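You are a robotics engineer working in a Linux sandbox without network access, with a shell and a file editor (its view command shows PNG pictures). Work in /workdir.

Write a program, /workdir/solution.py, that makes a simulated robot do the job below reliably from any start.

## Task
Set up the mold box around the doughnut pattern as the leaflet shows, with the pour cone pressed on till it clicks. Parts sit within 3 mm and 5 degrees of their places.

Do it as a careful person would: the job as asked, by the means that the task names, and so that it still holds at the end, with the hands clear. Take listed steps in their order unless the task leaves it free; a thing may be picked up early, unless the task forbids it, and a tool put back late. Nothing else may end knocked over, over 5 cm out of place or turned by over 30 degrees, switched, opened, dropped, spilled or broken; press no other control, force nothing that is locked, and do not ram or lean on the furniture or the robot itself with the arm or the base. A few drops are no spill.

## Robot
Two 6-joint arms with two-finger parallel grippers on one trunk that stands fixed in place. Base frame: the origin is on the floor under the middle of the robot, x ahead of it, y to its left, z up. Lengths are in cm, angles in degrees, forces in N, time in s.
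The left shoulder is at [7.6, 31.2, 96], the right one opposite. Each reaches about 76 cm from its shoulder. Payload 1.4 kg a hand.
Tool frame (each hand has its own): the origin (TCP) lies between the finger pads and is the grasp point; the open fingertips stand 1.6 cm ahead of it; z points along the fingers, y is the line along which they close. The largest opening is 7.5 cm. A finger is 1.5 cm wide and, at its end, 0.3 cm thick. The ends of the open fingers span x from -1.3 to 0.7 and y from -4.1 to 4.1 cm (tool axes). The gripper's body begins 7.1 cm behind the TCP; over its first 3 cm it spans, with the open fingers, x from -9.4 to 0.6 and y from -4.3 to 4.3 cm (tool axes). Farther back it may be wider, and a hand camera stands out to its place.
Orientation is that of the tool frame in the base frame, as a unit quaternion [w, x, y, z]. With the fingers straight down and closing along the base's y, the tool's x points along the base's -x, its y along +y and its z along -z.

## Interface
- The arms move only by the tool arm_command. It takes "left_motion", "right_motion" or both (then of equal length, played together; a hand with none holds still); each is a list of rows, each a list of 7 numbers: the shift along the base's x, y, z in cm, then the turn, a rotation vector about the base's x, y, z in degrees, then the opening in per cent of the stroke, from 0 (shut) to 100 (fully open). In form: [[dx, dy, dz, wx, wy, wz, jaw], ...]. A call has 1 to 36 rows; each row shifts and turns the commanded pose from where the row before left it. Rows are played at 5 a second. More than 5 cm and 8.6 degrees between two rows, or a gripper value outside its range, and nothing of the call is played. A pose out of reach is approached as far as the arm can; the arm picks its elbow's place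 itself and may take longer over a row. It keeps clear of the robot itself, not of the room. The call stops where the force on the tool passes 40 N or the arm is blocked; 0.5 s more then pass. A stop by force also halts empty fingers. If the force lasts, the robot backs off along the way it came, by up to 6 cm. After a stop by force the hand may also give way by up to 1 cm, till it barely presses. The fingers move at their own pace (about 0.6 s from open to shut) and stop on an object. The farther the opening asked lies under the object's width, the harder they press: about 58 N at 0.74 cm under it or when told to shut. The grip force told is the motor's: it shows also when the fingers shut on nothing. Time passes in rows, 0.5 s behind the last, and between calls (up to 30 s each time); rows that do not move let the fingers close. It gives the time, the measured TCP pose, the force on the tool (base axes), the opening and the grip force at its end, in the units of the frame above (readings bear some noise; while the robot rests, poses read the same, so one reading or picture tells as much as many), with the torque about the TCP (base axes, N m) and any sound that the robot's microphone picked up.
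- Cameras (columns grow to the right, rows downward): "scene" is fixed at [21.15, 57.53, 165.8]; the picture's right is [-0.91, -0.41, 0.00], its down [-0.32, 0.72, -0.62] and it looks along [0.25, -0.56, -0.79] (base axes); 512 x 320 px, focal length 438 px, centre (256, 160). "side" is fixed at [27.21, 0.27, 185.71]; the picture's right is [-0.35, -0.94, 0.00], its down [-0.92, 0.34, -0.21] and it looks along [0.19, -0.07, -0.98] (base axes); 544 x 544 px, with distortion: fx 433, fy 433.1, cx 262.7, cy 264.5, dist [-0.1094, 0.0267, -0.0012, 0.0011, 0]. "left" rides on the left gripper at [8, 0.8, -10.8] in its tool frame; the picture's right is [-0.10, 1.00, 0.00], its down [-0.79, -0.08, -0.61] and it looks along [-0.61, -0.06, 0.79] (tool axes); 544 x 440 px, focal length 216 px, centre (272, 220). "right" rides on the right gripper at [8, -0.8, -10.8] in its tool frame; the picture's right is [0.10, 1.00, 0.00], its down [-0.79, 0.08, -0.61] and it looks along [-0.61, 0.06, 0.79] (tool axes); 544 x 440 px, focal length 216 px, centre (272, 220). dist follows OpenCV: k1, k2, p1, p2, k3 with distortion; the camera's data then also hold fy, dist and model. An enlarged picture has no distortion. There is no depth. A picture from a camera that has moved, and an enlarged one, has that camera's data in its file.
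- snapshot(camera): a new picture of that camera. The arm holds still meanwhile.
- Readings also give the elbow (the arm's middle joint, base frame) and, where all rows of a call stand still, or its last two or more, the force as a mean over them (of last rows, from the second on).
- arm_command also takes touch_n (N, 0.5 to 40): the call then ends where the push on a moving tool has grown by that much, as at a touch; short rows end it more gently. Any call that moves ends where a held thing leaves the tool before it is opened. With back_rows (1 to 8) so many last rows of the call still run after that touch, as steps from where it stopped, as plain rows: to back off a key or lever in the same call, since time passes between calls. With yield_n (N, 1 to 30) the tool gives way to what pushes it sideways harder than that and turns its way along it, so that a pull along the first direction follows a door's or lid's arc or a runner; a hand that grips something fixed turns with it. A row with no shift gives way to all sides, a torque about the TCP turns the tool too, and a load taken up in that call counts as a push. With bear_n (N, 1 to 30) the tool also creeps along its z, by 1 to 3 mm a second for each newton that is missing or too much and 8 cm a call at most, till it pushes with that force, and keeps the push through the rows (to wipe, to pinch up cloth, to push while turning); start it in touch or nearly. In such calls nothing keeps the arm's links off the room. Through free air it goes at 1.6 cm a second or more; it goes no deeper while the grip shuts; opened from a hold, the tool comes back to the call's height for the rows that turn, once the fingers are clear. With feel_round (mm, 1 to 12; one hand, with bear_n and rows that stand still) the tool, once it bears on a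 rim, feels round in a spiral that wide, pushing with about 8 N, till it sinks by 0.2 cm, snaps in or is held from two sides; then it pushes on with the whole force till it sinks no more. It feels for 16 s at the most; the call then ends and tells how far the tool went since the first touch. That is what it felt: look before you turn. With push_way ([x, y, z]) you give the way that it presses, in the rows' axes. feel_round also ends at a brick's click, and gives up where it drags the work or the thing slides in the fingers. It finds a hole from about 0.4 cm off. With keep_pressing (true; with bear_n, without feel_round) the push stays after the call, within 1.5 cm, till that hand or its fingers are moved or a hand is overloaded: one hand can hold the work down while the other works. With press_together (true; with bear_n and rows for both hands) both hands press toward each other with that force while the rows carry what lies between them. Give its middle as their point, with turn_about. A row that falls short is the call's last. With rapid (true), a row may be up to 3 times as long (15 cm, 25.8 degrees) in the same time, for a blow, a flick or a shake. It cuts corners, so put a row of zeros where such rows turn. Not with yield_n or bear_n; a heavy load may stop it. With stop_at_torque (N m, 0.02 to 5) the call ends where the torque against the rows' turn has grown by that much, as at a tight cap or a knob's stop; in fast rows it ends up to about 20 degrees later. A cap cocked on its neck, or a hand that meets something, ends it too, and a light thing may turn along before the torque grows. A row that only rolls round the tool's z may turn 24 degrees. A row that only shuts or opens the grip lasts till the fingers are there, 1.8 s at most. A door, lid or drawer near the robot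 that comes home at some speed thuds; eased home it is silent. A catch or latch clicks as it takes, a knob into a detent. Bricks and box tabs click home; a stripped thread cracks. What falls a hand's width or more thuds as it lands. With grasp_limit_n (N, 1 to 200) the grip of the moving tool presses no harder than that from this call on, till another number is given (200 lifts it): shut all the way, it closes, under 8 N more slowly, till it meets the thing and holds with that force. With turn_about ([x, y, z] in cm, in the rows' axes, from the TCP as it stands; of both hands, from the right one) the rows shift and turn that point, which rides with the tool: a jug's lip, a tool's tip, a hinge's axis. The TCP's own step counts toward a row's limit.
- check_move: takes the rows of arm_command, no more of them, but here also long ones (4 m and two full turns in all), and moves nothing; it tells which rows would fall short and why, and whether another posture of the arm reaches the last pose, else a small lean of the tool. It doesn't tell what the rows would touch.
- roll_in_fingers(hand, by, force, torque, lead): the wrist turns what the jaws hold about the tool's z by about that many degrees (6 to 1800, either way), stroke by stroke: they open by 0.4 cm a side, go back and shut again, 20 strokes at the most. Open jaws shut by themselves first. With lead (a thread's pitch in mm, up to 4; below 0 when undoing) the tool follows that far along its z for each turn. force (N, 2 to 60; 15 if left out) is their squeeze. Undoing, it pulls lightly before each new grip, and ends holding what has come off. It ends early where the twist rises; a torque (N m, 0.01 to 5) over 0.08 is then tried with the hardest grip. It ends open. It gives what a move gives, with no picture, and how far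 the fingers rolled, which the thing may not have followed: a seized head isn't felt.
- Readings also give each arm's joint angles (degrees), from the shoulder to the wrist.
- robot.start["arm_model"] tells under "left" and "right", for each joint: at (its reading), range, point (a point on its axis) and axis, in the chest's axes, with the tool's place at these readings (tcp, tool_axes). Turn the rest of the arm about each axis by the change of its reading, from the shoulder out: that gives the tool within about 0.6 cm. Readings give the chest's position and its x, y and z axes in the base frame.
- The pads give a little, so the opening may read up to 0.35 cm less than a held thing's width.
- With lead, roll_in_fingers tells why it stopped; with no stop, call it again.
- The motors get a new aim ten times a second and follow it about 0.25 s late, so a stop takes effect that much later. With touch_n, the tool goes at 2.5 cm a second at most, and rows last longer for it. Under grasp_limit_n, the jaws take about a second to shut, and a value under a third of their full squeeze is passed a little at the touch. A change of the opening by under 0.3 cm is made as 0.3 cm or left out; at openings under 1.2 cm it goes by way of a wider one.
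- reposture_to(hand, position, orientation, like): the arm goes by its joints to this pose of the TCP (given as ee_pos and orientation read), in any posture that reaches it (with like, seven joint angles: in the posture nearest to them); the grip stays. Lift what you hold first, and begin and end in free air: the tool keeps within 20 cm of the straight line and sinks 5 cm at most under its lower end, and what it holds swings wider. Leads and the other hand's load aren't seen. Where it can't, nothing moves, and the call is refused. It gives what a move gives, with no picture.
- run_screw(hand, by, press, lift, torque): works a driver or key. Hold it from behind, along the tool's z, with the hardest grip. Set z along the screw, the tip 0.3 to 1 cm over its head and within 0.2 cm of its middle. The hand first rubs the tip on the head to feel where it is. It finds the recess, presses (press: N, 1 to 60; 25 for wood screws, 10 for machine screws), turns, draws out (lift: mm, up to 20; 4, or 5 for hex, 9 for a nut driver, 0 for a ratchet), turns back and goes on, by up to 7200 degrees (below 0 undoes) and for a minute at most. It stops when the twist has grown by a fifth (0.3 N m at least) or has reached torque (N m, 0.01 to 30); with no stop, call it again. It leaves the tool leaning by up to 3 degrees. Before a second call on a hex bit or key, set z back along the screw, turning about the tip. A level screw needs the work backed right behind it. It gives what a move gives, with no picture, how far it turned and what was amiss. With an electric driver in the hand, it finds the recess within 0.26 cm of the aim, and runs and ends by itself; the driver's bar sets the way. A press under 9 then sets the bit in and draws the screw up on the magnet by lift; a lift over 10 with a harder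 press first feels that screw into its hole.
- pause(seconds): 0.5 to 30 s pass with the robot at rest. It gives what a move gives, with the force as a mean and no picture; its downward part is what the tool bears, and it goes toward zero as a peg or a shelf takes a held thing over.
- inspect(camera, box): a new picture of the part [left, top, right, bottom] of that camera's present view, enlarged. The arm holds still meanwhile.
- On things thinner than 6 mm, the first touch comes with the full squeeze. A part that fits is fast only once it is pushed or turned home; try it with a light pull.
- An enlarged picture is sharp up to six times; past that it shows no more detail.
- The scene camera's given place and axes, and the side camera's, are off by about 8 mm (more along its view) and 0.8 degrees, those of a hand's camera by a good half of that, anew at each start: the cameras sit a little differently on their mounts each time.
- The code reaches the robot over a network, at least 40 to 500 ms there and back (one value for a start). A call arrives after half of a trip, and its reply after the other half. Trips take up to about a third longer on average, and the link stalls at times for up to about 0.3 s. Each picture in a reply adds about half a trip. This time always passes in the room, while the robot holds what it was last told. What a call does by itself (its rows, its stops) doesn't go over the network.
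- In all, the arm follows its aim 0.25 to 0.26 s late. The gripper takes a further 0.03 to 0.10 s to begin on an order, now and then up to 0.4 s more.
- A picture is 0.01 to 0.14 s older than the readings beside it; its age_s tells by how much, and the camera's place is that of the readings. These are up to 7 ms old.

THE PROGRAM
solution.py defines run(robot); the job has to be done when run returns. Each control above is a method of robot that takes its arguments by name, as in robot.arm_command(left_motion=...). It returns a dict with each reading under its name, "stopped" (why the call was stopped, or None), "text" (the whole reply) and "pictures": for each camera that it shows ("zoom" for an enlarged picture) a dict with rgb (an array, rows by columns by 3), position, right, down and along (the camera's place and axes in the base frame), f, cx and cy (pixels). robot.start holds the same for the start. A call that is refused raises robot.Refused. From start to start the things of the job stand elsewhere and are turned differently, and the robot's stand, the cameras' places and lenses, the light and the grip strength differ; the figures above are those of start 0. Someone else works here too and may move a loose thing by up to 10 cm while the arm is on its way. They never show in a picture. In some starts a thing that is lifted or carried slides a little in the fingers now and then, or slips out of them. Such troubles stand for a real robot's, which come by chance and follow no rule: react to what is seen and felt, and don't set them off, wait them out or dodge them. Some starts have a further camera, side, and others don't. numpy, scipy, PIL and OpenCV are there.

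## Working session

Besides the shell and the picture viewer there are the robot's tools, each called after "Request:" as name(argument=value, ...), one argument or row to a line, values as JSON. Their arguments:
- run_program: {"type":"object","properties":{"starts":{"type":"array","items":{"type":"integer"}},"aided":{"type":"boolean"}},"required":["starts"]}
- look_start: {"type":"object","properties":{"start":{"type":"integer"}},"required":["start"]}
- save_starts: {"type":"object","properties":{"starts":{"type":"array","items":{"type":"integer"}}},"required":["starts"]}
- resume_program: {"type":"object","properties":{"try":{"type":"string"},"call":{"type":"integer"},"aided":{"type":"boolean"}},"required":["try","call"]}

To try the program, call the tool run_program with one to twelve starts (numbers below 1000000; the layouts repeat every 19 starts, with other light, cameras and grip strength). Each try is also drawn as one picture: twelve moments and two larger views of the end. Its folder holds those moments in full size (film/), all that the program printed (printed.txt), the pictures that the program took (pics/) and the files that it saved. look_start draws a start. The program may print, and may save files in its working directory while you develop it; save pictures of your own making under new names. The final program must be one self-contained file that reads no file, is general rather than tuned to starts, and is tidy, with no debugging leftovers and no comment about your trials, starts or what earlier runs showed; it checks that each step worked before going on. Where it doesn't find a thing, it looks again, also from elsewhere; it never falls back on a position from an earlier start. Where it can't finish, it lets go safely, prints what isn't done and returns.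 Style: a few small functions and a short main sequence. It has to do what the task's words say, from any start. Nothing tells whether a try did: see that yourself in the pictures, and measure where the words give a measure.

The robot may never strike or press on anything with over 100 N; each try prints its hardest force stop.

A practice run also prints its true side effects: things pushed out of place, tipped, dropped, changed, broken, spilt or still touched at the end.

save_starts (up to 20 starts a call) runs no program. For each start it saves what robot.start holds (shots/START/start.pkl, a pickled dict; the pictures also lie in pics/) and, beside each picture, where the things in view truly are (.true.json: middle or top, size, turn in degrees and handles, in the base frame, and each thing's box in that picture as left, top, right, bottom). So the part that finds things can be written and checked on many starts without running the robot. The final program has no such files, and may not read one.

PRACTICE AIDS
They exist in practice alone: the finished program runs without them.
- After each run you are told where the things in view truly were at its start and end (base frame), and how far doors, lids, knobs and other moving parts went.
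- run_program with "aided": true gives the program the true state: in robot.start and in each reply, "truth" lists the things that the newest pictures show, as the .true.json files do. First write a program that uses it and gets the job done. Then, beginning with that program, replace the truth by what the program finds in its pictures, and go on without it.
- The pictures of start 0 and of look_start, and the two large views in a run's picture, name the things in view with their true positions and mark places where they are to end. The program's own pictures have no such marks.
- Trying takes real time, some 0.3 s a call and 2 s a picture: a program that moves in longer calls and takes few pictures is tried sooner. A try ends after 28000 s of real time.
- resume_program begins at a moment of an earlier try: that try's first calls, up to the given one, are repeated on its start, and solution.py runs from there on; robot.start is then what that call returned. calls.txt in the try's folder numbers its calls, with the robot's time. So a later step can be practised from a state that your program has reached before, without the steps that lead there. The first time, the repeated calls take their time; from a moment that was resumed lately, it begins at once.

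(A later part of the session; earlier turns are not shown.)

```bash
cd /workdir/dev; cat src/40_arm.py src/50_finding.py
```

```text
# ---------------------------------------------------------------- arms

LINKS = [(0 * Z, Z), (2 * X, Y), (26.4 * Z, Y), (25.2 * Z, Y), (7.39 * Z, X), (0 * Z, Z)]
TCP = np.array([4.43, 0, 16.62])
STRETCH = 51.4                                   # shoulder to wrist with the elbow almost straight
JOINT_RANGE = np.array([[-140, -85, 0, -72, -84, -115], [140, 115, 158, 100, 84, 115]])
JOINT_STIFFNESS = np.repeat([560, 28], 3)        # N cm per degree
STROKE = 7.5
HEADROOM = 9.5                                   # over the table, for crossing it


def chain(base, angles):
    """The frames of the six joints and of the tool."""
    frames = [pose(base)]
    for (offset, axis), angle in zip(LINKS, angles):
        frames.append(frames[-1] @ pose(offset, axis * angle))
    return frames[1:] + [frames[-1] @ pose(TCP)]


def joints(base, tool):
    """Joint angles for a tool pose, and the stretch that it asks for.

    A pose that is too far away is drawn in toward the shoulder, keeping height and orientation.
    """
    wrist = apply(tool, -TCP) - base
    swing = np.degrees(np.arctan2(wrist[1], wrist[0]))
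    axes = (pose(turn=-Z * swing) @ tool)[:3, :3]
    pitch, side, roll = Rotation.from_matrix(axes).as_euler("YXZ")
    out = np.hypot(*wrist[:2]) - 2 - 7.39 * np.sin(pitch)
    up = wrist[2] - 7.39 * np.cos(pitch)
    stretch = np.hypot(out, up)
    length = np.clip(stretch, 5, STRETCH)
    rise = np.arccos(np.clip(up / length, -1, 1))
    shoulder = rise - np.arccos((26.4 ** 2 + length ** 2 - 25.2 ** 2) / (2 * 26.4 * length))
    elbow = np.arccos((length ** 2 - 26.4 ** 2 - 25.2 ** 2) / (2 * 26.4 * 25.2))
    bend = pitch % (2 * np.pi) - shoulder - elbow
    return np.r_[swing, np.degrees([shoulder, elbow, bend, side, roll])], stretch


class Arm:
    """One arm with its camera. Poses are true ones, unless they are called readings or aims."""

    def __init__(self, robot, side):
        self.robot, self.side = robot, side
        self.base = np.r_[robot.start["arm_model"][side]["point"][0][:2], 0] \
            + robot.start["chest position"]
        self.errors = np.zeros(15)           # joint offsets, camera mount, shift of the base
        self.sightings = []                  # pairs of reading and true camera pose
        self.tcp_seen = None                 # the TCP in camera axes, as the fingertips show it
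        self.trim = np.eye(4)                # what the last look at the plate left unexplained
        self.sag = np.zeros(6)
        self.grey = None
        self.jaw = STROKE
        self.held = None                     # the part in the fingers, with its pose in the tool's frame
        self.note(robot.start)
        self.aim = self.reading
        self.mount = inv(self.reading) @ camera_of(robot.start["pictures"][side])

    def note(self, reply):
        w, x, y, z = reply[self.side + "_orientation"]
        self.reading = pose(reply[self.side + "_ee_pos"],
                            Rotation.from_quat([x, y, z, w]).as_rotvec(degrees=True))
        self.gap = reply[self.side + "_finger_gap"]
        self.force = np.array(reply[self.side + "_ft_force"])
        self.reply = reply

    def modelled(self, reading, errors):
        return chain(self.base + errors[12:], joints(self.base, reading)[0] + errors[:6])[-1]

    def lens(self, errors):
        return self.mount @ pose(errors[6:9], errors[9:12])

    @property
    def tool(self):
        return self.trim @ self.modelled(self.reading, self.errors)

    @property
    def load(self):
        return [Thing(self.held.kind, self.tool @ self.held.pose)] if self.held else []

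    def carrying(self, frame):
        """The tool pose that gives the held part this pose."""
        return frame @ inv(self.held.pose)

    def angles(self, tool):
        """The joint readings at which the tool truly has this pose, and the stretch."""
        angles, stretch = joints(self.base + self.errors[12:], inv(self.trim) @ tool)
        return angles - self.errors[:6], stretch

    def slack(self, tool):
        """How much farther the arm could stretch at this pose; negative if it is out of reach."""
        angles, stretch = self.angles(tool)
        spare = np.minimum(angles - JOINT_RANGE[0], JOINT_RANGE[1] - angles)[[0, 1, 3, 4, 5]]
        return min(STRETCH - stretch, (stretch - 14), spare.min() / 3)

    def aim_for(self, tool, push=None, offset=0):
        """The command that brings the tool to a pose, where its load pushes with the given force."""
        angles = self.angles(tool)[0] + self.sag + offset
        if push is not None:
            *frames, end = chain(self.base, angles)
            tip = apply(end, self.held.place if self.held else 0 * Z)
            torques = [np.cross(tip - frame[:3, 3], push) @ frame[:3, :3] @ axis
                       for frame, (_, axis) in zip(frames, LINKS)]
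            angles = angles + torques / JOINT_STIFFNESS
        return chain(self.base, angles)[-1]

    def send(self, aims, pace=3.0, rest=1, **options):
        """Plays straight stretches through the aims, at pace cm a row."""
        rows = []
        for aim in aims:
            step = change(self.aim, aim)
            count = int(max(norm(step[:3]) / pace, norm(step[3:]) / min(7.5, 2 + 2 * pace))) + 1
            rows += [[*(step / count)]] * count
            self.aim = aim
        rows = [[*map(float, row), 100 * self.jaw / STROKE] for row in rows + [[0] * 6] * rest]
        for first in range(0, len(rows), 36):
            self.note(self.robot.arm_command(**{self.side + "_motion": rows[first:first + 36]},
                                             **options))
            halted = self.reply["stopped"] or "out of reach" in self.reply["text"]
            if halted:
                self.aim = self.reading
            if self.held and self.gap < 0.4 * WIDTH[self.held.kind]:
                kind, self.held = self.held.kind, None
                raise Trouble("the %s slipped out of the fingers" % kind)
            if halted:
                return False
        return True

    def move(self, *tools, pace=3.0):
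        """Goes through the poses in straight lines, as far as they are within reach."""
        aims, here = [], self.tool
        for tool in tools:
            step = change(here, tool)
            count = int(max(norm(step[:3]) / pace, norm(step[3:]) / 7)) + 1
            aims += [self.aim_for(changed(here, step * (k + 1) / count)) for k in range(count)]
            here = tool
        return self.send(aims, pace * 1.3)

    def travel(self, tool):
        """Goes up, across by the joints and down, so that hand and load pass over everything."""
        points = np.vstack([hand_points(self.jaw)] + ([self.held.corners()] if self.held else []))

        def lifted(frame):
            return raised(frame, max(0, TABLE + HEADROOM - apply(frame, points)[:, 2].min()))

        self.sag = np.zeros(6)
        first, last = (self.angles(lifted(end))[0] for end in (self.tool, tool))
        count = int(np.abs(last - first).max() / 12) + 2
        way = [lifted(self.trim @ chain(self.base + self.errors[12:], angles + self.errors[:6])[-1])
               for angles in np.linspace(first, last, count)]
        if not self.move(*way, tool):
            raise Trouble("the %s arm was stopped on its way" % self.side)

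    def shiver(self, tools, size, fade=False, pushes=None):
        """Goes through the poses, one a row, shaking every joint so that friction can't hold it."""
        aims, pushes = [], [None] * len(tools) if pushes is None else pushes
        for k, (tool, push) in enumerate(zip(tools, pushes)):
            swing = size * (-1) ** k * (1 - (k + 1) / len(tools) if fade else 1)
            aims.append(self.aim_for(tool, push, swing * np.array([0.6, 0.6, 0.8, 1, 1, 1.5])))
        return self.send(aims + [self.aim_for(tools[-1], pushes[-1])], pace=4)

    def guide(self, *stages, size=0.3):
        """Leads the held part through stages of (rows, its pose, the force it pushes with)."""
        tools, pushes = [], []
        for (_, start, before), (rows, end, after) in zip(stages, stages[1:]):
            tools += [self.carrying(frame) for frame in between(start, end, rows)]
            pushes += list(np.linspace(before, after, rows + 1)[1:])
        return self.shiver(tools, size, pushes=pushes)

    def settle(self, tool, within=0.08):
        """Comes to rest at a pose in free air, learning how far the joints sag below their aims."""
        for _ in range(3):
            self.shiver([tool] * 12, 0.7, fade=True)
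            self.sag += 0.8 * np.clip(self.angles(tool)[0] - self.angles(self.tool)[0], -0.6, 0.6)
            if norm(change(self.tool, tool)[:3]) < within:
                break

    def grip(self, opening, force=200):
        self.jaw = opening
        self.send([], rest=2, grasp_limit_n=force)

    def look(self):
        data = self.robot.snapshot(camera=self.side)["pictures"][self.side]
        self.reading = camera_of(data) @ inv(self.mount)
        return self.picture(data, self.reading)

    def picture(self, data, reading):
        tool = self.trim @ self.modelled(reading, self.errors)
        grey = self.grey if self.grey is not None else np.median(data["rgb"][:190], axis=(0, 1))
        return Picture(data, tool @ self.lens(self.errors), grey, gripper(tool, self.gap))

    def zoom(self, picture, points, margin=12):
        """An enlarged picture of the part of this look's picture that holds the points."""
        pixels = np.clip(picture.project(points), 0, picture.size)
        low, high = pixels.min(0) - margin, pixels.max(0) + margin
        half = picture.size / 2 * np.clip(((high - low) / picture.size).max(), 0.2, 0.9)
        middle = np.clip((low + high) / 2, half, picture.size - half)
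        area = [int(v) for v in np.r_[middle - half, middle + half]]
        data = self.robot.inspect(camera=self.side, box=area)["pictures"]["zoom"]
        return Picture(data, picture.camera, self.grey, picture.hand)

    def fingers(self):
        return gripper(self.tool, self.gap)

    def see_fingertips(self, picture):
        tips, roots = ([Solid(solid.corners + Y * side * self.gap / 2) for side in (1, -1)
                        for solid in finger(side)[part]] for part in (slice(2), slice(2, 4)))
        tips, roots = Thing("fingertips", self.tool, tips), Thing("palm", self.tool, roots)
        tips = fit(self.zoom(picture, tips.corners(), 20), tips, [0.4] * 6, [roots], span=24)
        if tips.support > 0.35:
            self.tcp_seen = apply(inv(picture.camera), tips.place)

    def calibrate(self):
        """Fits joint offsets, camera mount and base shift to the plate's and the fingertips' looks."""
        likely = np.r_[5, [2.5] * 5, [0.35] * 3, [0.4] * 3, 2.5, 2.5, 1.2]

        def misfit(errors):
            gaps = [change(self.modelled(reading, errors), camera @ inv(self.lens(errors)))
                    / np.repeat([0.12, 0.25], 3) for reading, camera in self.sightings]
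            if self.tcp_seen is not None:
                gaps.append((inv(self.lens(errors))[:3, 3] - self.tcp_seen) / 0.05)
            return np.concatenate(gaps + [errors / likely])

        self.errors = least_squares(misfit, self.errors, method="lm", ftol=1e-4).x
        self.trim = np.eye(4)

# ---------------------------------------------------------------- finding things

CELL = 0.25
GRID = np.stack(np.meshgrid(np.arange(22, 92, CELL), np.arange(-55, 55, CELL), indexing="ij"), -1)


def plan_view(picture, image, height, hidden_by=()):
    """An image of the picture laid onto the level at this height, and where that level is seen."""
    points = np.dstack([GRID, np.full(GRID.shape[:2], TABLE + height)])
    pixels = picture.project(points)
    seen = picture.contains(pixels)
    for thing in hidden_by:
        shadow = np.zeros(image.shape[:2], np.float32)
        for solid in thing.shape:
            corners = np.clip(picture.project(apply(thing.pose, solid.corners)), -9e3, 9e3)
            cv2.fillConvexPoly(shadow, cv2.convexHull(corners.astype(np.int32)), 1)
        seen &= sample(cv2.dilate(shadow, np.ones((9, 9))), pixels) < 0.1
    return sample(image, pixels), seen


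def peaks(score, count, apart):
    """The highest cells of a plan view, as (score, x, y), at least so many cm apart."""
    score, found = score.copy(), []
    for _ in range(count):
        cell = np.unravel_index(np.argmax(score), score.shape)
        found.append((score[cell], *GRID[cell]))
        score[norm(GRID - GRID[cell], axis=2) < apart] = -np.inf
    return found


def plate_guesses(picture, hand):
    """Plate poses whose rim and sockets line up with the directions of the picture's edges."""
    view, seen = plan_view(picture, picture.rgb, PLATE_TOP, hand)
    view = cv2.GaussianBlur(view, (0, 0), 0.7)
    slope = cv2.Sobel(view, -1, 0, 1) + 1j * cv2.Sobel(view, -1, 1, 0)
    field = (slope ** 2).sum(2) / ((np.abs(slope) ** 2).sum(2) + 0.06) * seen
    field = [cv2.GaussianBlur(np.float32(part), (0, 0), 1.5) for part in (field.real, field.imag)]
    sides = [(solid.corners[:, :2].mean(0), np.ptp(solid.corners[:, 0]) / 2)
             for solid in SHAPES["plate"]]
    rim = np.array([(complex(*middle) + normal * half * (1 + 1j * t), normal)
                    for middle, half in sides for normal in (1, 1j, -1, -1j)
                    for t in np.linspace(-0.9, 0.9, 30 if half > 2 else 5)])
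    guesses = []
    for yaw, scale in itertools.product(range(-45, 45, 5), (0.92, 1, 1.08)):
        places, normals = (rim * np.exp(1j * np.radians(yaw))).T
        cells = np.rint(np.c_[places.real, places.imag] * scale / CELL).astype(int) + 54
        kernel = np.zeros((109, 109), complex)
        np.add.at(kernel, tuple(cells.T), normals ** 2)
        score = cv2.filter2D(field[0], -1, kernel.real) + cv2.filter2D(field[1], -1, kernel.imag)
        value, x, y = peaks(score, 1, 0)[0]
        guesses.append((value, x, y, yaw, scale))
    poses = []
    for _, x, y, yaw, scale in sorted(guesses, reverse=True)[:5]:
        place = picture.eye + (np.array([x, y, TABLE + PLATE_TOP]) - picture.eye) / scale
        poses.append(pose(place, Z * yaw))
    return poses


def find_plate(picture, hand):
    fits = [fit(picture, Thing("plate", guess), [1, 1, 1.5, 4, 4, 4], hand)
            for guess in plate_guesses(picture, hand)]
    best = max(fits, key=lambda plate: plate.count * plate.support)
    return best if best.support > 0.85 and best.count > 70 else None


def table_grey(picture, plate):
    angles = np.radians(np.arange(0, 360, 3))
    ring = [(r * np.cos(a), r * np.sin(a), -PLATE_TOP) for r in (12.5, 15) for a in angles]
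    pixels = picture.project(apply(plate.pose, ring))
    return np.median(sample(picture.data["rgb"], pixels[picture.contains(pixels)]), 0)


def agreement(pictures, measure, heights):
    """Plan view of how well all pictures, at all these heights, bear out a measure of colour."""
    total, count = 0, 0
    for picture in pictures:
        image = np.float32(measure(picture.rgb))
        for height in heights:
            view, seen = plan_view(picture, image, height, picture.hand)
            total, count = total + view * seen, count + seen
    return np.float32(total / (count + 0.3 * len(heights)))


def standing(kind, x, y, yaw=0):
    return Thing(kind, pose([x, y, TABLE + (RACK_FLOOR if kind == "panels" else 0)], Z * yaw))


def refit(picture, thing, others, doubt=0.6, yaws=(0,)):
    """The best fit of a thing that stands on the table within about doubt cm of its old place."""
    span = np.clip(2.5 * doubt * picture.focal / norm(thing.place - picture.eye), 5, 48)
    spread = [doubt, doubt, 0.2, 0.5, 0.5, 8 if thing.kind in ("post", "panels") else 2]
    fits = [fit(picture, Thing(thing.kind, thing.pose @ pose(turn=Z * yaw), thing.shape), spread,
                others + picture.hand, span) for yaw in yaws]
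    return max(fits, key=lambda found: found.support)


def detect(kind, pictures, known, number, plate):
    """Up to so many things of a kind that stand on the table and show in several pictures."""
    colour, heights, yaws, blur = {"doughnut": ("icing", (1.4,), (0,), 1.5),
                                   "cone": ("cone", (2, 3.4), (0,), 0.7),
                                   "post": ("post", (0.5, 3.5, 6.5), (0, 30, 60), 0.4),
                                   "panels": ("panels", (3, 5.5), range(-80, 90, 20), 3)}[kind]
    score = agreement(pictures, lambda rgb: likeness(colour, rgb), heights)
    score = (cv2.GaussianBlur(score, (0, 0), blur / CELL)
             - cv2.GaussianBlur(score, (0, 0), (2 * blur + 1.5) / CELL))
    score[np.abs((GRID - plate.place[:2]) @ plate.pose[:2, :2]).max(2) < 9] = -1
    rated = []
    for _, x, y in peaks(score, 3 * number + 2, 2.5 * blur + 1):
        guess = standing(kind, x, y)
        near = sorted(pictures, key=lambda picture: norm(picture.eye - guess.place))
        near = [picture for picture in near if len(outline(picture, guess, picture.hand)[0])
                > 0.6 * len(outline(picture, guess, [])[0]) + 8][:4]
        fits = [refit(picture, guess, known, 0.5 + blur / 4, yaws) for picture in near]
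        if len(fits) > 1:
            middle = np.median([found.place for found in fits], 0)
            merits = [found.support * ramp(norm(found.place - middle), 1.5, 0.5) for found in fits]
            rated.append((np.mean(merits), fits[np.argmax(merits)]))
    things = []
    for merit, found in sorted(rated, key=lambda pair: -pair[0]):
        if merit > (0.45 if kind == "panels" else 0.6) and \
                all(norm(found.place - other.place) > 2.6 for other in things):
            things.append(standing(kind, *found.place[:2], yaw_of(found.pose)))
    return things[:number]


def detect_clutter(pictures, known):
    """Low coloured things other than the known ones, as columns."""
    score = agreement(pictures, lambda rgb: ramp(np.ptp(rgb, axis=-1) / rgb.max(-1).clip(0.5),
                                                 0.15, 0.3), (1, 2.8))
    places = GRID[::5, ::5][score[::5, ::5] > 0.85]
    for thing in known:
        places = places[thing.distance(np.c_[places, np.full(len(places), TABLE + 1)]) > 1.2]
    return [standing("clutter", x, y) for x, y in places
            if any(norm(thing.place[:2] - (x, y)) < 16 for thing in known)]
```

```bash
cd /workdir/dev; cat src/60_planning.py src/70_bench.py
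```

```text
# ---------------------------------------------------------------- ways into the seats

def seats(kind):
    """Where parts of a kind belong, in the plate's frame."""
    if kind == "post":
        return [pose([SOCKET_OFFSET * i, SOCKET_OFFSET * j, -SOCKET_DEPTH]) for i, j in CORNERS]
    if kind == "panel":
        return [pose(turn=Z * angle) @ pose(Y * SOCKET_OFFSET) for angle in (0, 90, 180, 270)]
    return [pose(Z * (PIN_SHOULDER if kind == "cone" else 0))]


def corner_first(i, j):
    """Stages that dip one corner of a post into its socket, slide it home and right the post."""
    def leaning(lean, inset, depth):
        corner = np.array([i, j, 0])
        return pose(corner * (1.03 - inset) + Z * (SOCKET_DEPTH - depth),
                    np.cross(Z, corner) * lean) @ pose(-corner)

    down = 5 if i > 0 else 1.5
    return [(0, leaning(11, 0.35, -0.7), (0, 0, 0)),
            (6, leaning(11, 0.35, 0.4), (0, 0, -1.5)),
            (6, leaning(11, 0.3, 0.45), (0, 2.5 * j, -2)),
            (6, leaning(11, 0, 0.5), (2 * i, 2 * j, -down)),
            (12, leaning(0, 0, 0.6), (2 * i, 2 * j, -0.9 * down))]


def entries(kind):
    """Ways to start a part into its seat: (cost, stages of rows, pose in the seat's frame, push)."""
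    if kind == "post":
        return [(0 if i > 0 else 4, corner_first(i, j)) for i, j in CORNERS]
    if kind == "panel":
        return [(0, [(0, pose(Z * 6.3), (0, 0, 0)), (8, pose(Z * 4.8), (0, 0, -1))])]
    return [(0, [(0, pose(Z * (3.2 if kind == "doughnut" else 1.4)), (0, 0, 0)),
                 (12, pose(Z * 0.4), (0, 0, 0))])]


# ---------------------------------------------------------------- planning grasps

def surface(shape, spacing):
    """Points that cover a shape: its solids' corners, and points on the lines between them."""
    points = []
    for solid in shape:
        corners = solid.corners[::max(1, len(solid.corners) // 16)]
        for a, b in itertools.combinations(corners, 2):
            points += list(np.linspace(a, b, int(norm(a - b) / spacing) + 2))
    points = np.array(points)
    return points[np.unique(np.rint(points / spacing), axis=0, return_index=True)[1]]


FINGER_POINTS = np.vstack([surface(finger(1)[:2], 0.45), surface(finger(1)[2:], 0.9)])
BODY_POINTS = np.vstack([surface(SHAPES["palm"], 1.4), surface(SHAPES["camera"], 0.8)])


def hand_points(opening):
    left = FINGER_POINTS + Y * opening / 2
    return np.vstack([left, left * [1, -1, 1], BODY_POINTS])


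def clearance(points, obstacles):
    points = points[points[:, 2] < max(points[:, 2].min() + 0.1, TABLE + 10)]
    gaps = [points[:, 2].min() - TABLE + 0.4, 2]
    for thing in obstacles:
        near = points[norm(points[:, :2] - thing.place[:2], axis=1) < thing.radius + 2]
        if len(near):
            gaps.append(thing.distance(near).min())
    return min(gaps)


def grips(kind):
    """Ways to hold a part: (cost, tool pose in the part's frame)."""
    height, bite, best = {"doughnut": (1.0, 1.15, 20), "cone": (2.9, 0.6, 20),
                          "post": (5.2, 0.0, 50), "panel": (4.4, 0.0, 25)}[kind]
    return [(abs(tilt - best) / 30 + abs(along) / 4,
             tool_pose([along, 0, height], 0, tilt) @ pose(-Z * bite))
            for tilt in range(10, 75, 5)
            for along in ((-3.6, -2.4, -1.2, 0, 1.2) if kind == "panel" else (0,))]


def turned(kind, frame):
    """The poses of a part that can't be told apart from this one."""
    step = {"post": 90, "panel": 180}.get(kind, 15)
    return [frame @ pose(turn=Z * angle) for angle in range(0, 360, step)]


def strain(arm, tools, opening, obstacles):
    """How awkward it is for the arm to take all these poses; infinite if it can't."""
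    outward = tools[0][:2, 3] - arm.base[:2]
    if tools[0][:2, 0] @ outward > 0.4 * norm(outward):
        return np.inf
    slack = min(arm.slack(tool) for tool in tools + [raised(tools[-1], 3)])
    if slack < 0.2:
        return np.inf
    room = min(clearance(apply(tool, hand_points(opening)), obstacles) for tool in tools)
    twist = np.abs(arm.angles(tools[0])[0][4:]).sum() / 200
    return twist + 1.5 * ramp(slack, 3, 0) ** 2 + 3 * ramp(room, 1.3, 0) ** 2 if room > 0.1 else np.inf


def stances(arms, kind, frame, ways, opening, obstacles):
    """For each arm and grip, the best (cost, part's pose, stages) at a place."""
    table = []
    for arm, (cost, grip) in itertools.product(arms, grips(kind)):
        rated = [(cost / 2 + extra + strain(arm, [seat @ grip] + [seat @ stage[1] @ grip for stage in stages[:2]],
                                            opening, obstacles), seat, stages)
                 for seat in turned(kind, frame) for extra, stages in ways]
        table.append(min(rated, key=lambda stance: stance[0]))
    return table


def best_transfer(arms, kind, takings, settings):
    """The cheapest (cost, arm, grip, start pose, goal pose, stages) from two tables of stances."""
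    plans = [(taking[0] + setting[0], arm, grip, taking[1], *setting[1:])
             for (arm, (_, grip)), taking, setting
             in zip(itertools.product(arms, grips(kind)), takings, settings)]
    return min(plans, key=lambda plan: plan[0])
# ---------------------------------------------------------------- the bench

VIEWS = [([40, 8, 99], -5, 18), ([44, 6, 97], -25, 28), ([46, 16, 97], -70, 25),
         ([43, 24, 101], 0, 30), ([40, 36, 102], -20, 12), ([35, 24, 101], 0, 3)]
PARKING = ([29, 41, 101], -55, 15)


def mirrored(arm, view):
    """A view, given for the left arm, as a tool pose of either arm."""
    (x, y, z), heading, tilt = view
    side = np.sign(arm.base[1])
    return tool_pose([x, y * side, z], heading * side, tilt)


class Bench:
    """What is known of the things on the table. The plate, as first seen, fixes the frame."""

    def __init__(self, robot):
        self.arms = [Arm(robot, side) for side in ("left", "right")]
        self.plate = None
        self.loose = []                      # parts that wait on the table or in the rack
        self.mounted = []                    # parts on the plate, with poses in its frame
        self.fixtures = []                   # the rack and other things to keep clear of

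    def things(self, but=None):
        on_plate = [Thing("pin", np.eye(4))] + self.mounted
        return [Thing(thing.kind, self.plate.pose @ thing.pose) for thing in on_plate] \
            + [thing for thing in self.loose + self.fixtures if thing is not but]

    def obstacles(self, but=None):
        return self.things(but) + [Thing("slab", self.plate.pose)]

    def screens(self, but=None):
        """The things that may hide others in a picture."""
        return [thing for thing in self.things(but) if thing.kind != "clutter"]

    def free_seats(self, kind):
        """The seats of a kind that are still empty, farthest first."""
        free = [self.plate.pose @ seat for seat in seats(kind) if not any(
            part.kind == kind and norm(part.place - seat[:3, 3]) < 1 for part in self.mounted)]
        return sorted(free, key=lambda seat: -seat[0, 3])

    def park(self, arm):
        if norm(change(arm.tool, mirrored(arm, PARKING))) > 8:
            arm.trim = np.eye(4)
            arm.travel(mirrored(arm, PARKING))

    def partner(self, arm):
        return self.arms[self.arms[0] is arm]

    def sight(self, arm, picture):
        """Uses a picture from afar to calibrate the arm against the plate."""
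        if arm.sightings:
            seen = fit(picture, self.plate, [0.5] * 3 + [1.5] * 3, picture.hand + self.screens(),
                       pivot=picture.camera)
            seen = seen if seen.support > 0.85 and seen.count > 70 else None
        else:
            seen = find_plate(picture, picture.hand)
            if seen:
                arm.grey = table_grey(picture, seen)
                arm.see_fingertips(picture)
        if seen:
            self.plate = self.plate or Thing("plate", pose([*seen.place[:2], TABLE + PLATE_TOP],
                                                           Z * yaw_of(seen.pose)))
            arm.sightings.append((arm.reading, self.plate.pose @ inv(seen.pose) @ picture.camera))
            arm.calibrate()

    def views(self, arm):
        """Poses to look from: high over the table, then, once the plate is known, low before it."""
        yield from (mirrored(arm, view) for view in VIEWS)
        if arm.sightings:
            way = self.plate.place - arm.base
            for swing, tilt in ((-30, 40), (30, 25)):
                view = tool_pose(self.plate.place - 5 * way / norm(way) + 12 * Z,
                                 np.degrees(np.arctan2(way[1], way[0])) + swing, tilt)
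                if arm.slack(view) > 0:
                    yield view

    def survey(self):
        """Looks the table over with both hands and finds the parts that are still to be set."""
        pictures = []
        for arm in self.arms:
            self.park(self.partner(arm))
            arm.trim, arm.jaw, looks = np.eye(4), STROKE, []
            for view in self.views(arm):
                arm.travel(view)
                arm.settle(view)
                picture = arm.look()
                looks.append((picture.data, arm.reading))
                self.sight(arm, picture)
            if len(arm.sightings) < 3:
                raise Trouble("the base plate was not found")
            pictures += [arm.picture(*look) for look in looks]
        self.loose, self.fixtures = [], []
        for kind, number in (("doughnut", 1), ("cone", 1), ("post", 4)):
            number -= sum(part.kind == kind for part in self.mounted)
            if number:
                self.loose += detect(kind, pictures, self.screens(), number, self.plate)
        for row in detect("panels", pictures, self.screens(), 1, self.plate):
            self.fixtures.append(Thing("rack", raised(row.pose, -RACK_FLOOR)))
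            self.loose += [Thing("panel", row.pose @ pose(Y * RACK_PITCH * k))
                           for k in (-1.5, -0.5, 0.5, 1.5)]
        self.fixtures += detect_clutter(pictures, self.obstacles())

    def align(self, arm, picture, doubt=0.3):
        """Uses a picture from near the plate to trim the arm's idea of where its hand is."""
        span = max(8, 4 * doubt * picture.focal / norm(picture.eye - self.plate.place))
        hands = [thing for each in self.arms for thing in each.fingers() + each.load]
        seen = fit(picture, self.plate, [doubt] * 3 + [2.5 * doubt] * 3, hands + self.screens(),
                   span, arm.tool)
        if seen.support < 0.8 or seen.count < 40:
            return False
        shift = self.plate.pose @ inv(seen.pose)
        arm.trim, picture.camera = shift @ arm.trim, shift @ picture.camera
        picture.hand = arm.fingers()
        return True
```

```bash
cd /workdir/dev; cat src/80_handling.py; cat debug.py m2.py m1.py m6.py
```

```text
# ---------------------------------------------------------------- taking parts

SQUEEZE = {"doughnut": 5, "cone": 200, "post": 200, "panel": 200}


def choose(bench, kind):
    """The part for the farthest free seat, picked so that the rest can be set too, and its plan."""
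    parts = [part for part in bench.loose if part.kind == kind]
    if not parts:
        raise Trouble("no %s was found" % kind)
    takings = [stances(bench.arms, kind, part.pose, [(0, [])], OPENING[kind], bench.obstacles(part))
               for part in parts]
    settings = [stances(bench.arms, kind, seat, entries(kind), WIDTH[kind] + 1, bench.obstacles())
                for seat in bench.free_seats(kind)]
    plans = [[best_transfer(bench.arms, kind, taking, setting) for taking in takings]
             for setting in settings]
    order = min(itertools.permutations(range(len(parts))),
                key=lambda order: sum(min(20, row[k][0]) for row, k in zip(plans, order)))
    return parts[order[0]], plans[0][order[0]]


def examine(bench, arm, part):
    """Measures a waiting part from where the hand is now; False if it isn't at its old place."""
    picture = arm.look()
    bench.align(arm, picture)
    seen = best_fit(arm.zoom(picture, part.corners(), 35), part, [0.6, 0.6, 0.5, 0.7, 0.7, 5],
                    bench.screens(part) + picture.hand)
    if seen.support < 0.4:
        return False
    part.pose = pose([*seen.place[:2], part.place[2]], Z * yaw_of(seen.pose))
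    arm.trim = raised(arm.trim, part.place[2] - seen.place[2])
    return True


def take(bench, arm, part, grip):
    """Picks a part up."""
    kind = part.kind
    rise = HEIGHT[kind] - apply(grip, 1.6 * Z)[2] + 2.5
    arm.trim, arm.jaw = np.eye(4), OPENING[kind]
    bench.park(bench.partner(arm))
    arm.travel(raised(part.pose @ grip, rise))
    if not examine(bench, arm, part):
        raise Trouble("the %s is not where it was" % kind)
    arm.settle(raised(part.pose @ grip, rise - 1), 0.2)
    arm.move(part.pose @ grip, pace=1.0)
    arm.shiver([part.pose @ grip] * 8, 0.5, fade=True)
    held = Thing(kind, inv(arm.tool) @ part.pose)
    held.pose[1, 3] = 0
    arm.grip(0, SQUEEZE[kind])
    if abs(arm.gap - WIDTH[kind] + 0.15) > 0.35:
        raise Trouble("the grasp missed the %s" % kind)
    bench.loose.remove(part)
    arm.held = held
    arm.move(raised(arm.tool, 2.5), pace=0.8)


def see_held(arm, picture):
    """Measures how the part lies in the fingers."""
    guess = arm.load[0]
    seen = best_fit(arm.zoom(picture, guess.corners(), 25), guess, [0.5, 0.06, 0.5, 0.7, 6, 0.7],
                    picture.hand, arm.tool)
    if seen.support < 0.4:
        return False
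    arm.held.pose = inv(arm.tool) @ seen.pose
    return True


def watch(bench, arm, thing, spread):
    """Measures a thing over the plate with the camera of the arm that stands by."""
    watcher = bench.partner(arm)
    zoom = watcher.zoom(watcher.look(), np.vstack([thing.corners(), bench.plate.corners()]), 5)
    bench.align(watcher, zoom, 0.5)
    hiding = bench.screens() + arm.fingers() + [Thing("camera", arm.tool)] + zoom.hand
    return best_fit(zoom, thing, spread, hiding, raised(thing.pose, HEIGHT[thing.kind] / 2))


def watch_held(bench, arm):
    """Measures how a panel lies in the fingers, which its own hand's camera sees only edge on."""
    seen = watch(bench, arm, arm.load[0], [0.4, 0.02, 0.4, 0.1, 4, 0.1])
    if seen.support < 0.5:
        return False
    arm.held.pose = inv(arm.tool) @ seen.pose
    return True


# ---------------------------------------------------------------- setting parts

def height_over(arm, seat):
    return arm.load[0].place[2] - seat[2, 3]


def take_aim(bench, arm, frame):
    """Holds the part at a pose near the plate, and measures the plate and the part from there."""
    arm.move(arm.carrying(frame))
    arm.settle(arm.carrying(frame), 0.15)
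    picture = arm.look()
    bench.align(arm, picture, 0.12)
    see_held(arm, picture)


def enter(arm, seat, stages):
    """Leads the held part through the stages; gives the last one in the base frame."""
    stages = [(rows, seat @ frame, seat[:3, :3] @ push) for rows, frame, push in stages]
    arm.move(arm.carrying(stages[0][1]))
    arm.settle(arm.carrying(stages[0][1]))
    arm.guide(*stages, size=0.4)
    return stages[-1]


def click_home(arm, seat):
    """Presses the cone down, harder each time, till it clicks."""
    for force in (10, 15, 20, 26, 32, 38):
        arm.guide((0, seat, -Z * (force - 6)), (4, seat, -Z * force), size=0.2)
        if "snap" in arm.reply["text"] or "click" in arm.reply["text"]:
            return True
    return False


def let_go(arm):
    """Eases off, opens the fingers and lifts the hand clear."""
    arm.shiver([arm.tool] * 5, 0.3, fade=True)
    kind, arm.held = arm.held.kind, None
    arm.grip(min(STROKE, WIDTH[kind] + 1.4))
    arm.move(raised(arm.tool, 4), pace=1.0)


def set_in(bench, arm, seat, stages):
    """Brings the held part into its seat and lets go of it."""
    kind = arm.held.kind
    above = raised(seat, stages[0][1][2, 3] + 1.5)
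    arm.travel(raised(arm.carrying(above), 2) @ pose(-3 * Z))
    bench.align(arm, arm.look())
    for _ in range(6):
        take_aim(bench, arm, above)
        last = enter(arm, seat, stages)
        if height_over(arm, seat) < {"doughnut": 1.6, "cone": 0.75, "post": 0.9, "panel": 5.2}[kind] \
                and norm(arm.load[0].place[:2] - seat[:2, 3]) < 0.55:
            break
        arm.move(raised(arm.tool, 1), pace=0.5)
    else:
        raise Trouble("the %s did not go in" % kind)
    arm.guide(last, (8, raised(seat, 0.15 * (kind == "doughnut")), -Z * (0 if kind == "doughnut" else 4)))
    if kind == "cone" and not click_home(arm, seat):
        raise Trouble("the cone did not click")
    let_go(arm)
    bench.mounted.append(Thing(kind, inv(bench.plate.pose) @ seat))
import pickle, time, os
np.set_printoptions(precision=2,suppress=True,linewidth=200)
_fit=fit; DBG={'n':0,'on':True}
def overlay(pic,things,others=()):
    im=np.clip(pic.rgb*130,0,255).astype(np.uint8)
    for k,t in enumerate(things):
        P,N=outline(pic,t,others)
        for u in pic.project(P): cv2.circle(im,tuple(int(v) for v in np.round(u*16)),10,((255,0,0),(0,255,0))[k%2],-1,cv2.LINE_AA,4)
    return im
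def fit(picture,thing,spread,others=(),span=12,pivot=None):
    r=_fit(picture,thing,spread,others,span,pivot)
    if DBG['on']:
        DBG['n']+=1; os.makedirs('fits',exist_ok=True); name='fits/%03d_%s'%(DBG['n'],thing.kind)
        im=overlay(picture,[r],others); cv2.putText(im,'%d %s %.2f %d'%(DBG['n'],thing.kind,r.support,r.count),(4,18),0,0.6,(255,255,0),2)
        cv2.imwrite(name+'.jpg',im[...,::-1],[1,92])
        P=thing.pose if pivot is None else pivot
        if r.support<.7 or DBG.get('all'): print('  fit',DBG['n'],thing.kind,'%.2f'%r.support,int(r.count),'sw %.1f'%r.swell,change(np.eye(4),inv(P)@r.pose@inv(thing.pose)@P))
    return r
def quiet(f):
    def g(*a,**k):
        was=DBG['on']; DBG['on']=False
        try: return f(*a,**k)
        finally: DBG['on']=was
    return g
Bench.survey=quiet(Bench.survey)
def showplan(p):
    c,a,g,s,e=p
    return 'NONE' if a is None else f"{a.side} cost {c:.1f} tilt {180-tilt_of(g):.0f} along {g[0,3]:.1f} heading {yaw_of(s):.0f}>{yaw_of(e):.0f}"
def tail(arm): 
    t=arm.reply['text']; i=t.find('clock'); return t[:i][:300].replace('\n',' ')
class Proxy:
    def __init__(s,r,n=0): s.r=r; s.n=n; s.start=r.start; s.Refused=r.Refused; s.log=open('replies.txt','w')
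    def __getattr__(s,k):
        def f(**a):
            s.n+=1; x=getattr(s.r,k)(**a)
            if k not in('snapshot','inspect'): s.log.write(f'--- {s.n} {k}\n'+x['text']+'\n'); s.log.flush()
            return x
        return f
def checkpoint(b,name,**extra):
    T=lambda L:[(t.kind,t.pose) for t in L]
    d=dict(plate=b.plate.pose,loose=T(b.loose),mounted=T(b.mounted),fixtures=T(b.fixtures),extra=extra,n=b.arms[0].robot.n,
           arms=[{k:((v.kind,v.pose) if k=='held' and v else v) for k,v in a.__dict__.items() if k not in('robot','reply')} for a in b.arms])
    pickle.dump(d,open(f'ck_{name}.pkl','wb')); print('CHECKPOINT',name,'call',d['n'])
def restore(robot,blob):
    import base64; d=pickle.loads(base64.b64decode(blob)); b=Bench.__new__(Bench); robot.n=d['n']
    b.plate=Thing('plate',d['plate']); b.arms=[]
    for k in('loose','mounted','fixtures'): setattr(b,k,[Thing(*t) for t in d[k]])
    for f in d['arms']:
        a=Arm.__new__(Arm); a.sag=np.zeros(6); a.held=None; a.__dict__.update(f); a.robot=robot; a.held=a.held and Thing(*a.held); b.arms.append(a)
    return b,d['extra']
def tail(arm):
    return ' '.join(l for l in arm.reply['text'].split('\n') if not l.startswith(('left','right','chest','clock')))[:330]
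_send=Arm.send; SENDS=[]
def send(s,*a,**k):
    r=_send(s,*a,**k); SENDS.append((s.side,s.base,s.aim,s.reading,s.force,np.array(s.reply[s.side+'_wrist_torque']),s.reply[s.side+'_joint angles'],s.sag.copy())); pickle.dump(SENDS,open('sends.pkl','wb')); return r
Arm.send=send

_best_fit=best_fit
def best_fit(picture,thing,spread,others,pivot=None):
    was=DBG['on']; DBG['on']=False; r=_best_fit(picture,thing,spread,others,pivot); DBG['on']=was
    DBG['n']+=1; os.makedirs('fits',exist_ok=True); name='fits/%03d_%s'%(DBG['n'],thing.kind)
    im=overlay(picture,[r],others); cv2.putText(im,'%d %s %.2f %d'%(DBG['n'],thing.kind,r.support,r.count),(4,18),0,0.6,(255,255,0),2); cv2.imwrite(name+'.jpg',im[...,::-1],[1,90])
    P=thing.pose if pivot is None else pivot; d=change(np.eye(4),inv(P)@r.pose@inv(thing.pose)@P)
    if r.support<.7 or norm(d[:3])>.35 or DBG.get('all'): print('  bfit',DBG['n'],thing.kind,'held' if pivot is not None else '','%.2f'%r.support,int(r.count),d.round(1))
    pickle.dump((picture.data,picture.camera,picture.data['rgb'][5,5]/picture.rgb[5,5],(thing.kind,thing.pose),spread,[(o.kind,o.pose) for o in others],pivot),open(name+'.pkl','wb'))
    return r
def showplan(p):
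    if p[0]>99: return 'NONE'
    c,a,g,s,e,st=p; return f"{a.side[0]}{c:.1f} t{180-tilt_of(g):.0f} a{g[0,3]:.0f} h{yaw_of(s):.0f}>{yaw_of(e):.0f} {e[:2,3].round(0)}"
def off(goal,arm): return change(goal,arm.load[0].pose)
_enter=enter
def enter(arm,seat,stages):
    r=_enter(arm,seat,stages); print('  entered',off(seat,arm),arm.force,tail(arm)[:60]); return r
_let_go=let_go
def let_go(arm): print('  letgo z %.2f'%arm.load[0].place[2],arm.force,tail(arm)[:60]); _let_go(arm)
def fetch(b,kind):
    for tries in range(3):
        part,plan=choose(b,kind); print(kind,showplan(plan))
        _,arm,grip,part.pose,seat,stages=plan
        try: take(b,arm,part,grip); return arm,seat,stages
        except Trouble as e:
            print(e); arm.grip(OPENING[kind]); b.survey()
def run(robot):
    robot=Proxy(robot); b=Bench(robot); b.survey(); checkpoint(b,'survey')
    for kind in ('doughnut','cone','post','post','post','post'):
        set_in(b,*fetch(b,kind))
    checkpoint(b,'panels')
def sloping(near,far,side=0):
    return pose([-5.15,side,5.6-near],Y*np.degrees(np.arcsin((far-near)/10.3)))@pose(X*5.15)
def ends(arm,seat):
    P=apply(inv(seat)@arm.load[0].pose,[[-5.15,0,0],[5.15,0,0]]); return np.r_[5.6-P[:,2],P[:,1],P[:,0].mean()]
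def run(robot):
    robot=Proxy(robot); b,x=restore(robot,BLOB); rng=np.random.default_rng(0)
    for n in range(4):
        arm,seat,stages=fetch(b,'panel')
        above=raised(seat,7.4)
        arm.travel(raised(arm.carrying(above), 2) @ pose(-3 * Z)); b.align(arm, arm.look())
        arm.move(arm.carrying(above)); arm.settle(arm.carrying(above),.15); p=arm.look(); b.align(arm,p,.12)
        h=arm.held.pose.copy(); watch_held(b,arm); print('  watch',change(np.eye(4),inv(h)@arm.held.pose))
        g=arm.load[0]; s=best_fit(arm.zoom(p,g.corners(),25),g,[.05,.1,.05,.2,.3,.2],p.hand,arm.tool); print('  own',change(np.eye(4),inv(g.pose)@s.pose)); arm.held.pose=inv(arm.tool)@s.pose
        S=lambda *a:seat@sloping(*a)
        arm.move(arm.carrying(S(-.4,-1.7))); arm.settle(arm.carrying(S(-.4,-1.7))); last=S(-.4,-1.7); base=0
        for end,hover,target in ((0,(-.35,-1.65),(.55,-.7)),(1,(1.0,-.35),(1.1,.55))):
            for side in (0,.09,-.09,.18,-.18,.27,-.27):
                arm.guide((0,last,0*Z),(4,S(*hover,side),0*Z),(3,S(*hover,side),0*Z),(6,S(*target,side),-.5*Z),(3,S(*target,side),-.5*Z),size=.4); last=S(*target,side)
                e=ends(arm,seat); watch_held(b,arm); f=ends(arm,seat); print('  ',end,side,e,f[[0,1,4]],arm.force[2])
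                if f[end]>.25: break
            else: return
        arm.guide((0,last,0*Z),(4,S(1.5,1.5,side),0*Z),(14,seat,-1*Z),(3,seat,-4*Z),size=.3); print('  ',ends(arm,seat))
        let_go(arm); b.mounted.append(Thing('panel',inv(b.plate.pose)@seat))
```

```bash
cd /workdir; ls runs | tail -12; ls runs/028_start8 runs/028_start8/fits | head -60; ls shots; cat dev/ck.sh dev/t11.py dev/off.py dev/rep.py
```

```text
019_start0
020_start0
021_start0
022_start0
023_start0
024_start0
025_start3
025_start8
026_start3
026_start8
027_start8
028_start8
runs/028_start8:
calls.txt
film
film.png
fits
pics
printed.txt
replies.txt
sends.pkl
solution.py

runs/028_start8/fits:
001_plate.jpg
002_panel.jpg
002_panel.pkl
003_plate.jpg
004_plate.jpg
005_plate.jpg
006_panel.jpg
006_panel.pkl
007_panel.jpg
007_panel.pkl
008_plate.jpg
009_panel.jpg
009_panel.pkl
010_plate.jpg
011_panel.jpg
011_panel.pkl
012_plate.jpg
013_panel.jpg
013_panel.pkl
014_plate.jpg
015_plate.jpg
016_plate.jpg
017_panel.jpg
017_panel.pkl
018_panel.jpg
018_panel.pkl
019_plate.jpg
020_panel.jpg
020_panel.pkl
021_plate.jpg
022_panel.jpg
022_panel.pkl
023_plate.jpg
024_panel.jpg
024_panel.pkl
025_plate.jpg
026_plate.jpg
027_plate.jpg
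028_panel.jpg
028_panel.pkl
029_panel.jpg
029_panel.pkl
030_plate.jpg
031_panel.jpg
031_panel.pkl
032_plate.jpg
033_panel.jpg
033_panel.pkl
0
1
10
11
12
13
14
15
16
17
18
2
3
4
5
6
7
8
9
#!/bin/bash
# usage: ck.sh runfolder name -> blob.py
echo "BLOB='$(base64 -w0 /workdir/runs/$1/ck_$2.pkl)'" > /workdir/dev/blob.py
python3 -c "import pickle;print('call',pickle.load(open('/workdir/runs/$1/ck_$2.pkl','rb'))['n'])"
from off import *
import sys
from multiprocessing import Pool
def show(p): 
    if p[0]>99: return 'NONE'
    c,a,g,s,e,st=p; return f"{a.side[0]}{c:.1f} t{180-tilt_of(g):.0f} a{g[0,3]:.0f} h{yaw_of(s):.0f}>{yaw_of(e):.0f}"+(' N' if st[-1][2][0]<0 else '')
def go(n):
    t0=time.time()
    plate,L,rack,arms=world(n); base=[Thing('slab',plate),Thing('pin',plate),rack]; txt=f'{n} {PLATES[n]}'
    for k in ('doughnut','cone','post','panel'):
        free=sorted([plate@s for s in seats(k)],key=lambda s:-round(s[0,3])); out=[]
        while free and any(x.kind==k for x in L):
            P=[x for x in L if x.kind==k]
            A=[stances(arms,k,t.pose,[(0,[])],OPENING[k],base+[x for x in L if x is not t]) for t in P]
            B=[stances(arms,k,g,entries(k),WIDTH[k]+1,base+L) for g in free]
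            M=[[best_transfer(arms,k,a,b) for a in A] for b in B]
            order=min(itertools.permutations(range(len(P))),key=lambda o:sum(min(20,M[i][j][0]) for i,j in enumerate(o)))
            p=M[0][order[0]]; out.append(show(p)+('' if p[0]<99 else '(%.1f/%.1f)'%(min(a[0] for a in A[order[0]]),min(a[0] for a in B[0])))); L.remove(P[order[0]]); base.append(Thing(k,free.pop(0)))
        txt+=('\n     ' if k[0]=='p' else ' | ')+' | '.join(out)
    return txt+f' {time.time()-t0:.0f}s'
if __name__=='__main__':
    for t in Pool(4).map(go,range(19)): print(t)
import pickle, numpy as np, cv2, json, glob, time
from sol import *
np.set_printoptions(precision=2,suppress=True,linewidth=200)
class Fake:
    def __init__(s,start): s.start=start; s.next=None
    def snapshot(s,camera): return {'pictures':{camera:s.next}}
def survey(n):
    st,log=pickle.load(open(f'/workdir/runs/007_start{n}/log.pkl','rb')); return Fake(st),log
def truth(n):
    out={}
    for f in glob.glob(f'/workdir/shots/{n}/pics/*.true.json'):
        d=json.load(open(f)); d=d if isinstance(d,list) else d.get('things',d)
        for t in d: out[(t['name'],tuple(t.get('middle',t.get('top'))))]=t
    return list(out.values())
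def draw(pic,things,others=(),scale=1,cols=((255,0,0),(0,255,0),(255,255,0),(0,255,255))):
    im=np.clip(pic.rgb*130,0,255).astype(np.uint8)
    im=cv2.resize(im,None,fx=scale,fy=scale,interpolation=cv2.INTER_CUBIC)
    for k,t in enumerate(things):
        P,N=outline(pic,t,others)
        for u in (pic.project(P)+.5)*scale-.5: cv2.circle(im,tuple(int(v) for v in np.round(u*16)),10,cols[k%len(cols)],-1,cv2.LINE_AA,4)
    return im
def sheet(ims,name,cols=4,size=None):
    if size: ims=[cv2.resize(i,size,interpolation=cv2.INTER_AREA) for i in ims]
    h=max(i.shape[0] for i in ims); w=max(i.shape[1] for i in ims)
    M=np.zeros((h*((len(ims)+cols-1)//cols),w*cols,3),np.uint8)
    for k,i in enumerate(ims): M[k//cols*h:k//cols*h+i.shape[0],k%cols*w:k%cols*w+i.shape[1]]=i
    cv2.imwrite('/workdir/pics/'+name+'.png',M[...,::-1])
def truth(n):
    out={}
    for f in glob.glob(f'/workdir/shots/{n}/pics/*.true.json'):
        for t in json.load(open(f))['things']: out[(t['name'],tuple(t['centre']))]=t
    return list(out.values())
Fake.inspect=lambda s,camera,box:{'pictures':{'zoom':s.zoom}}
PLATES={0:(52.8,5.5),1:(47.8,.5),2:(47.8,-9.5),3:(47.8,.5),4:(47.8,-9.5),5:(47.8,.5),6:(57.8,.5),7:(47.8,5.5),8:(52.8,5.5),9:(47.8,5.5),10:(52.8,5.5),11:(47.8,10.5),12:(47.8,.5),13:(52.8,5.5),14:(52.8,5.5),15:(52.8,10.5),16:(47.8,.5),17:(52.8,5.5),18:(57.8,-9.5)}
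def world(n):
    K={'doughnut pattern':'doughnut','pour cone':'cone','corner post':'post','mold panel':'panel'}
    L=[Thing(K[t['name']],pose(np.array(t['centre'])-Z*HEIGHT[K[t['name']]]/2,Z*t['yaw'])) for t in truth(n) if t['name'] in K]
    P=[t for t in L if t.kind=='panel']
    rack=Thing('rack',pose([*np.mean([p.place for p in P],0)[:2],74],Z*yaw_of(P[0].pose)))
    R=Fake(pickle.load(open(f'/workdir/shots/{n}/start.pkl','rb')))
    return pose([*PLATES[n],76.2]),L,rack,[Arm(R,s) for s in('left','right')]
import re,sys
t=open(f'/workdir/runs/{sys.argv[1]}/replies.txt').read().split('--- '); lo,hi=int(sys.argv[2]),int(sys.argv[3]); S=sys.argv[4] if len(sys.argv)>4 else 'right'
for b in t[1:]:
    n=int(b.split()[0])
    g=lambda k:re.search(k+r': (.*)',b).group(1)
    if lo<=n<=hi: print(n,g('clock'),g(S+'_ee_pos'),g(S+'_finger_gap'),g(S+'_gripper_force'),g(S+'_ft_force'),' '.join(l for l in b.split('\n')[1:] if not l.startswith(('left','right','chest','clock')))[:150])
```

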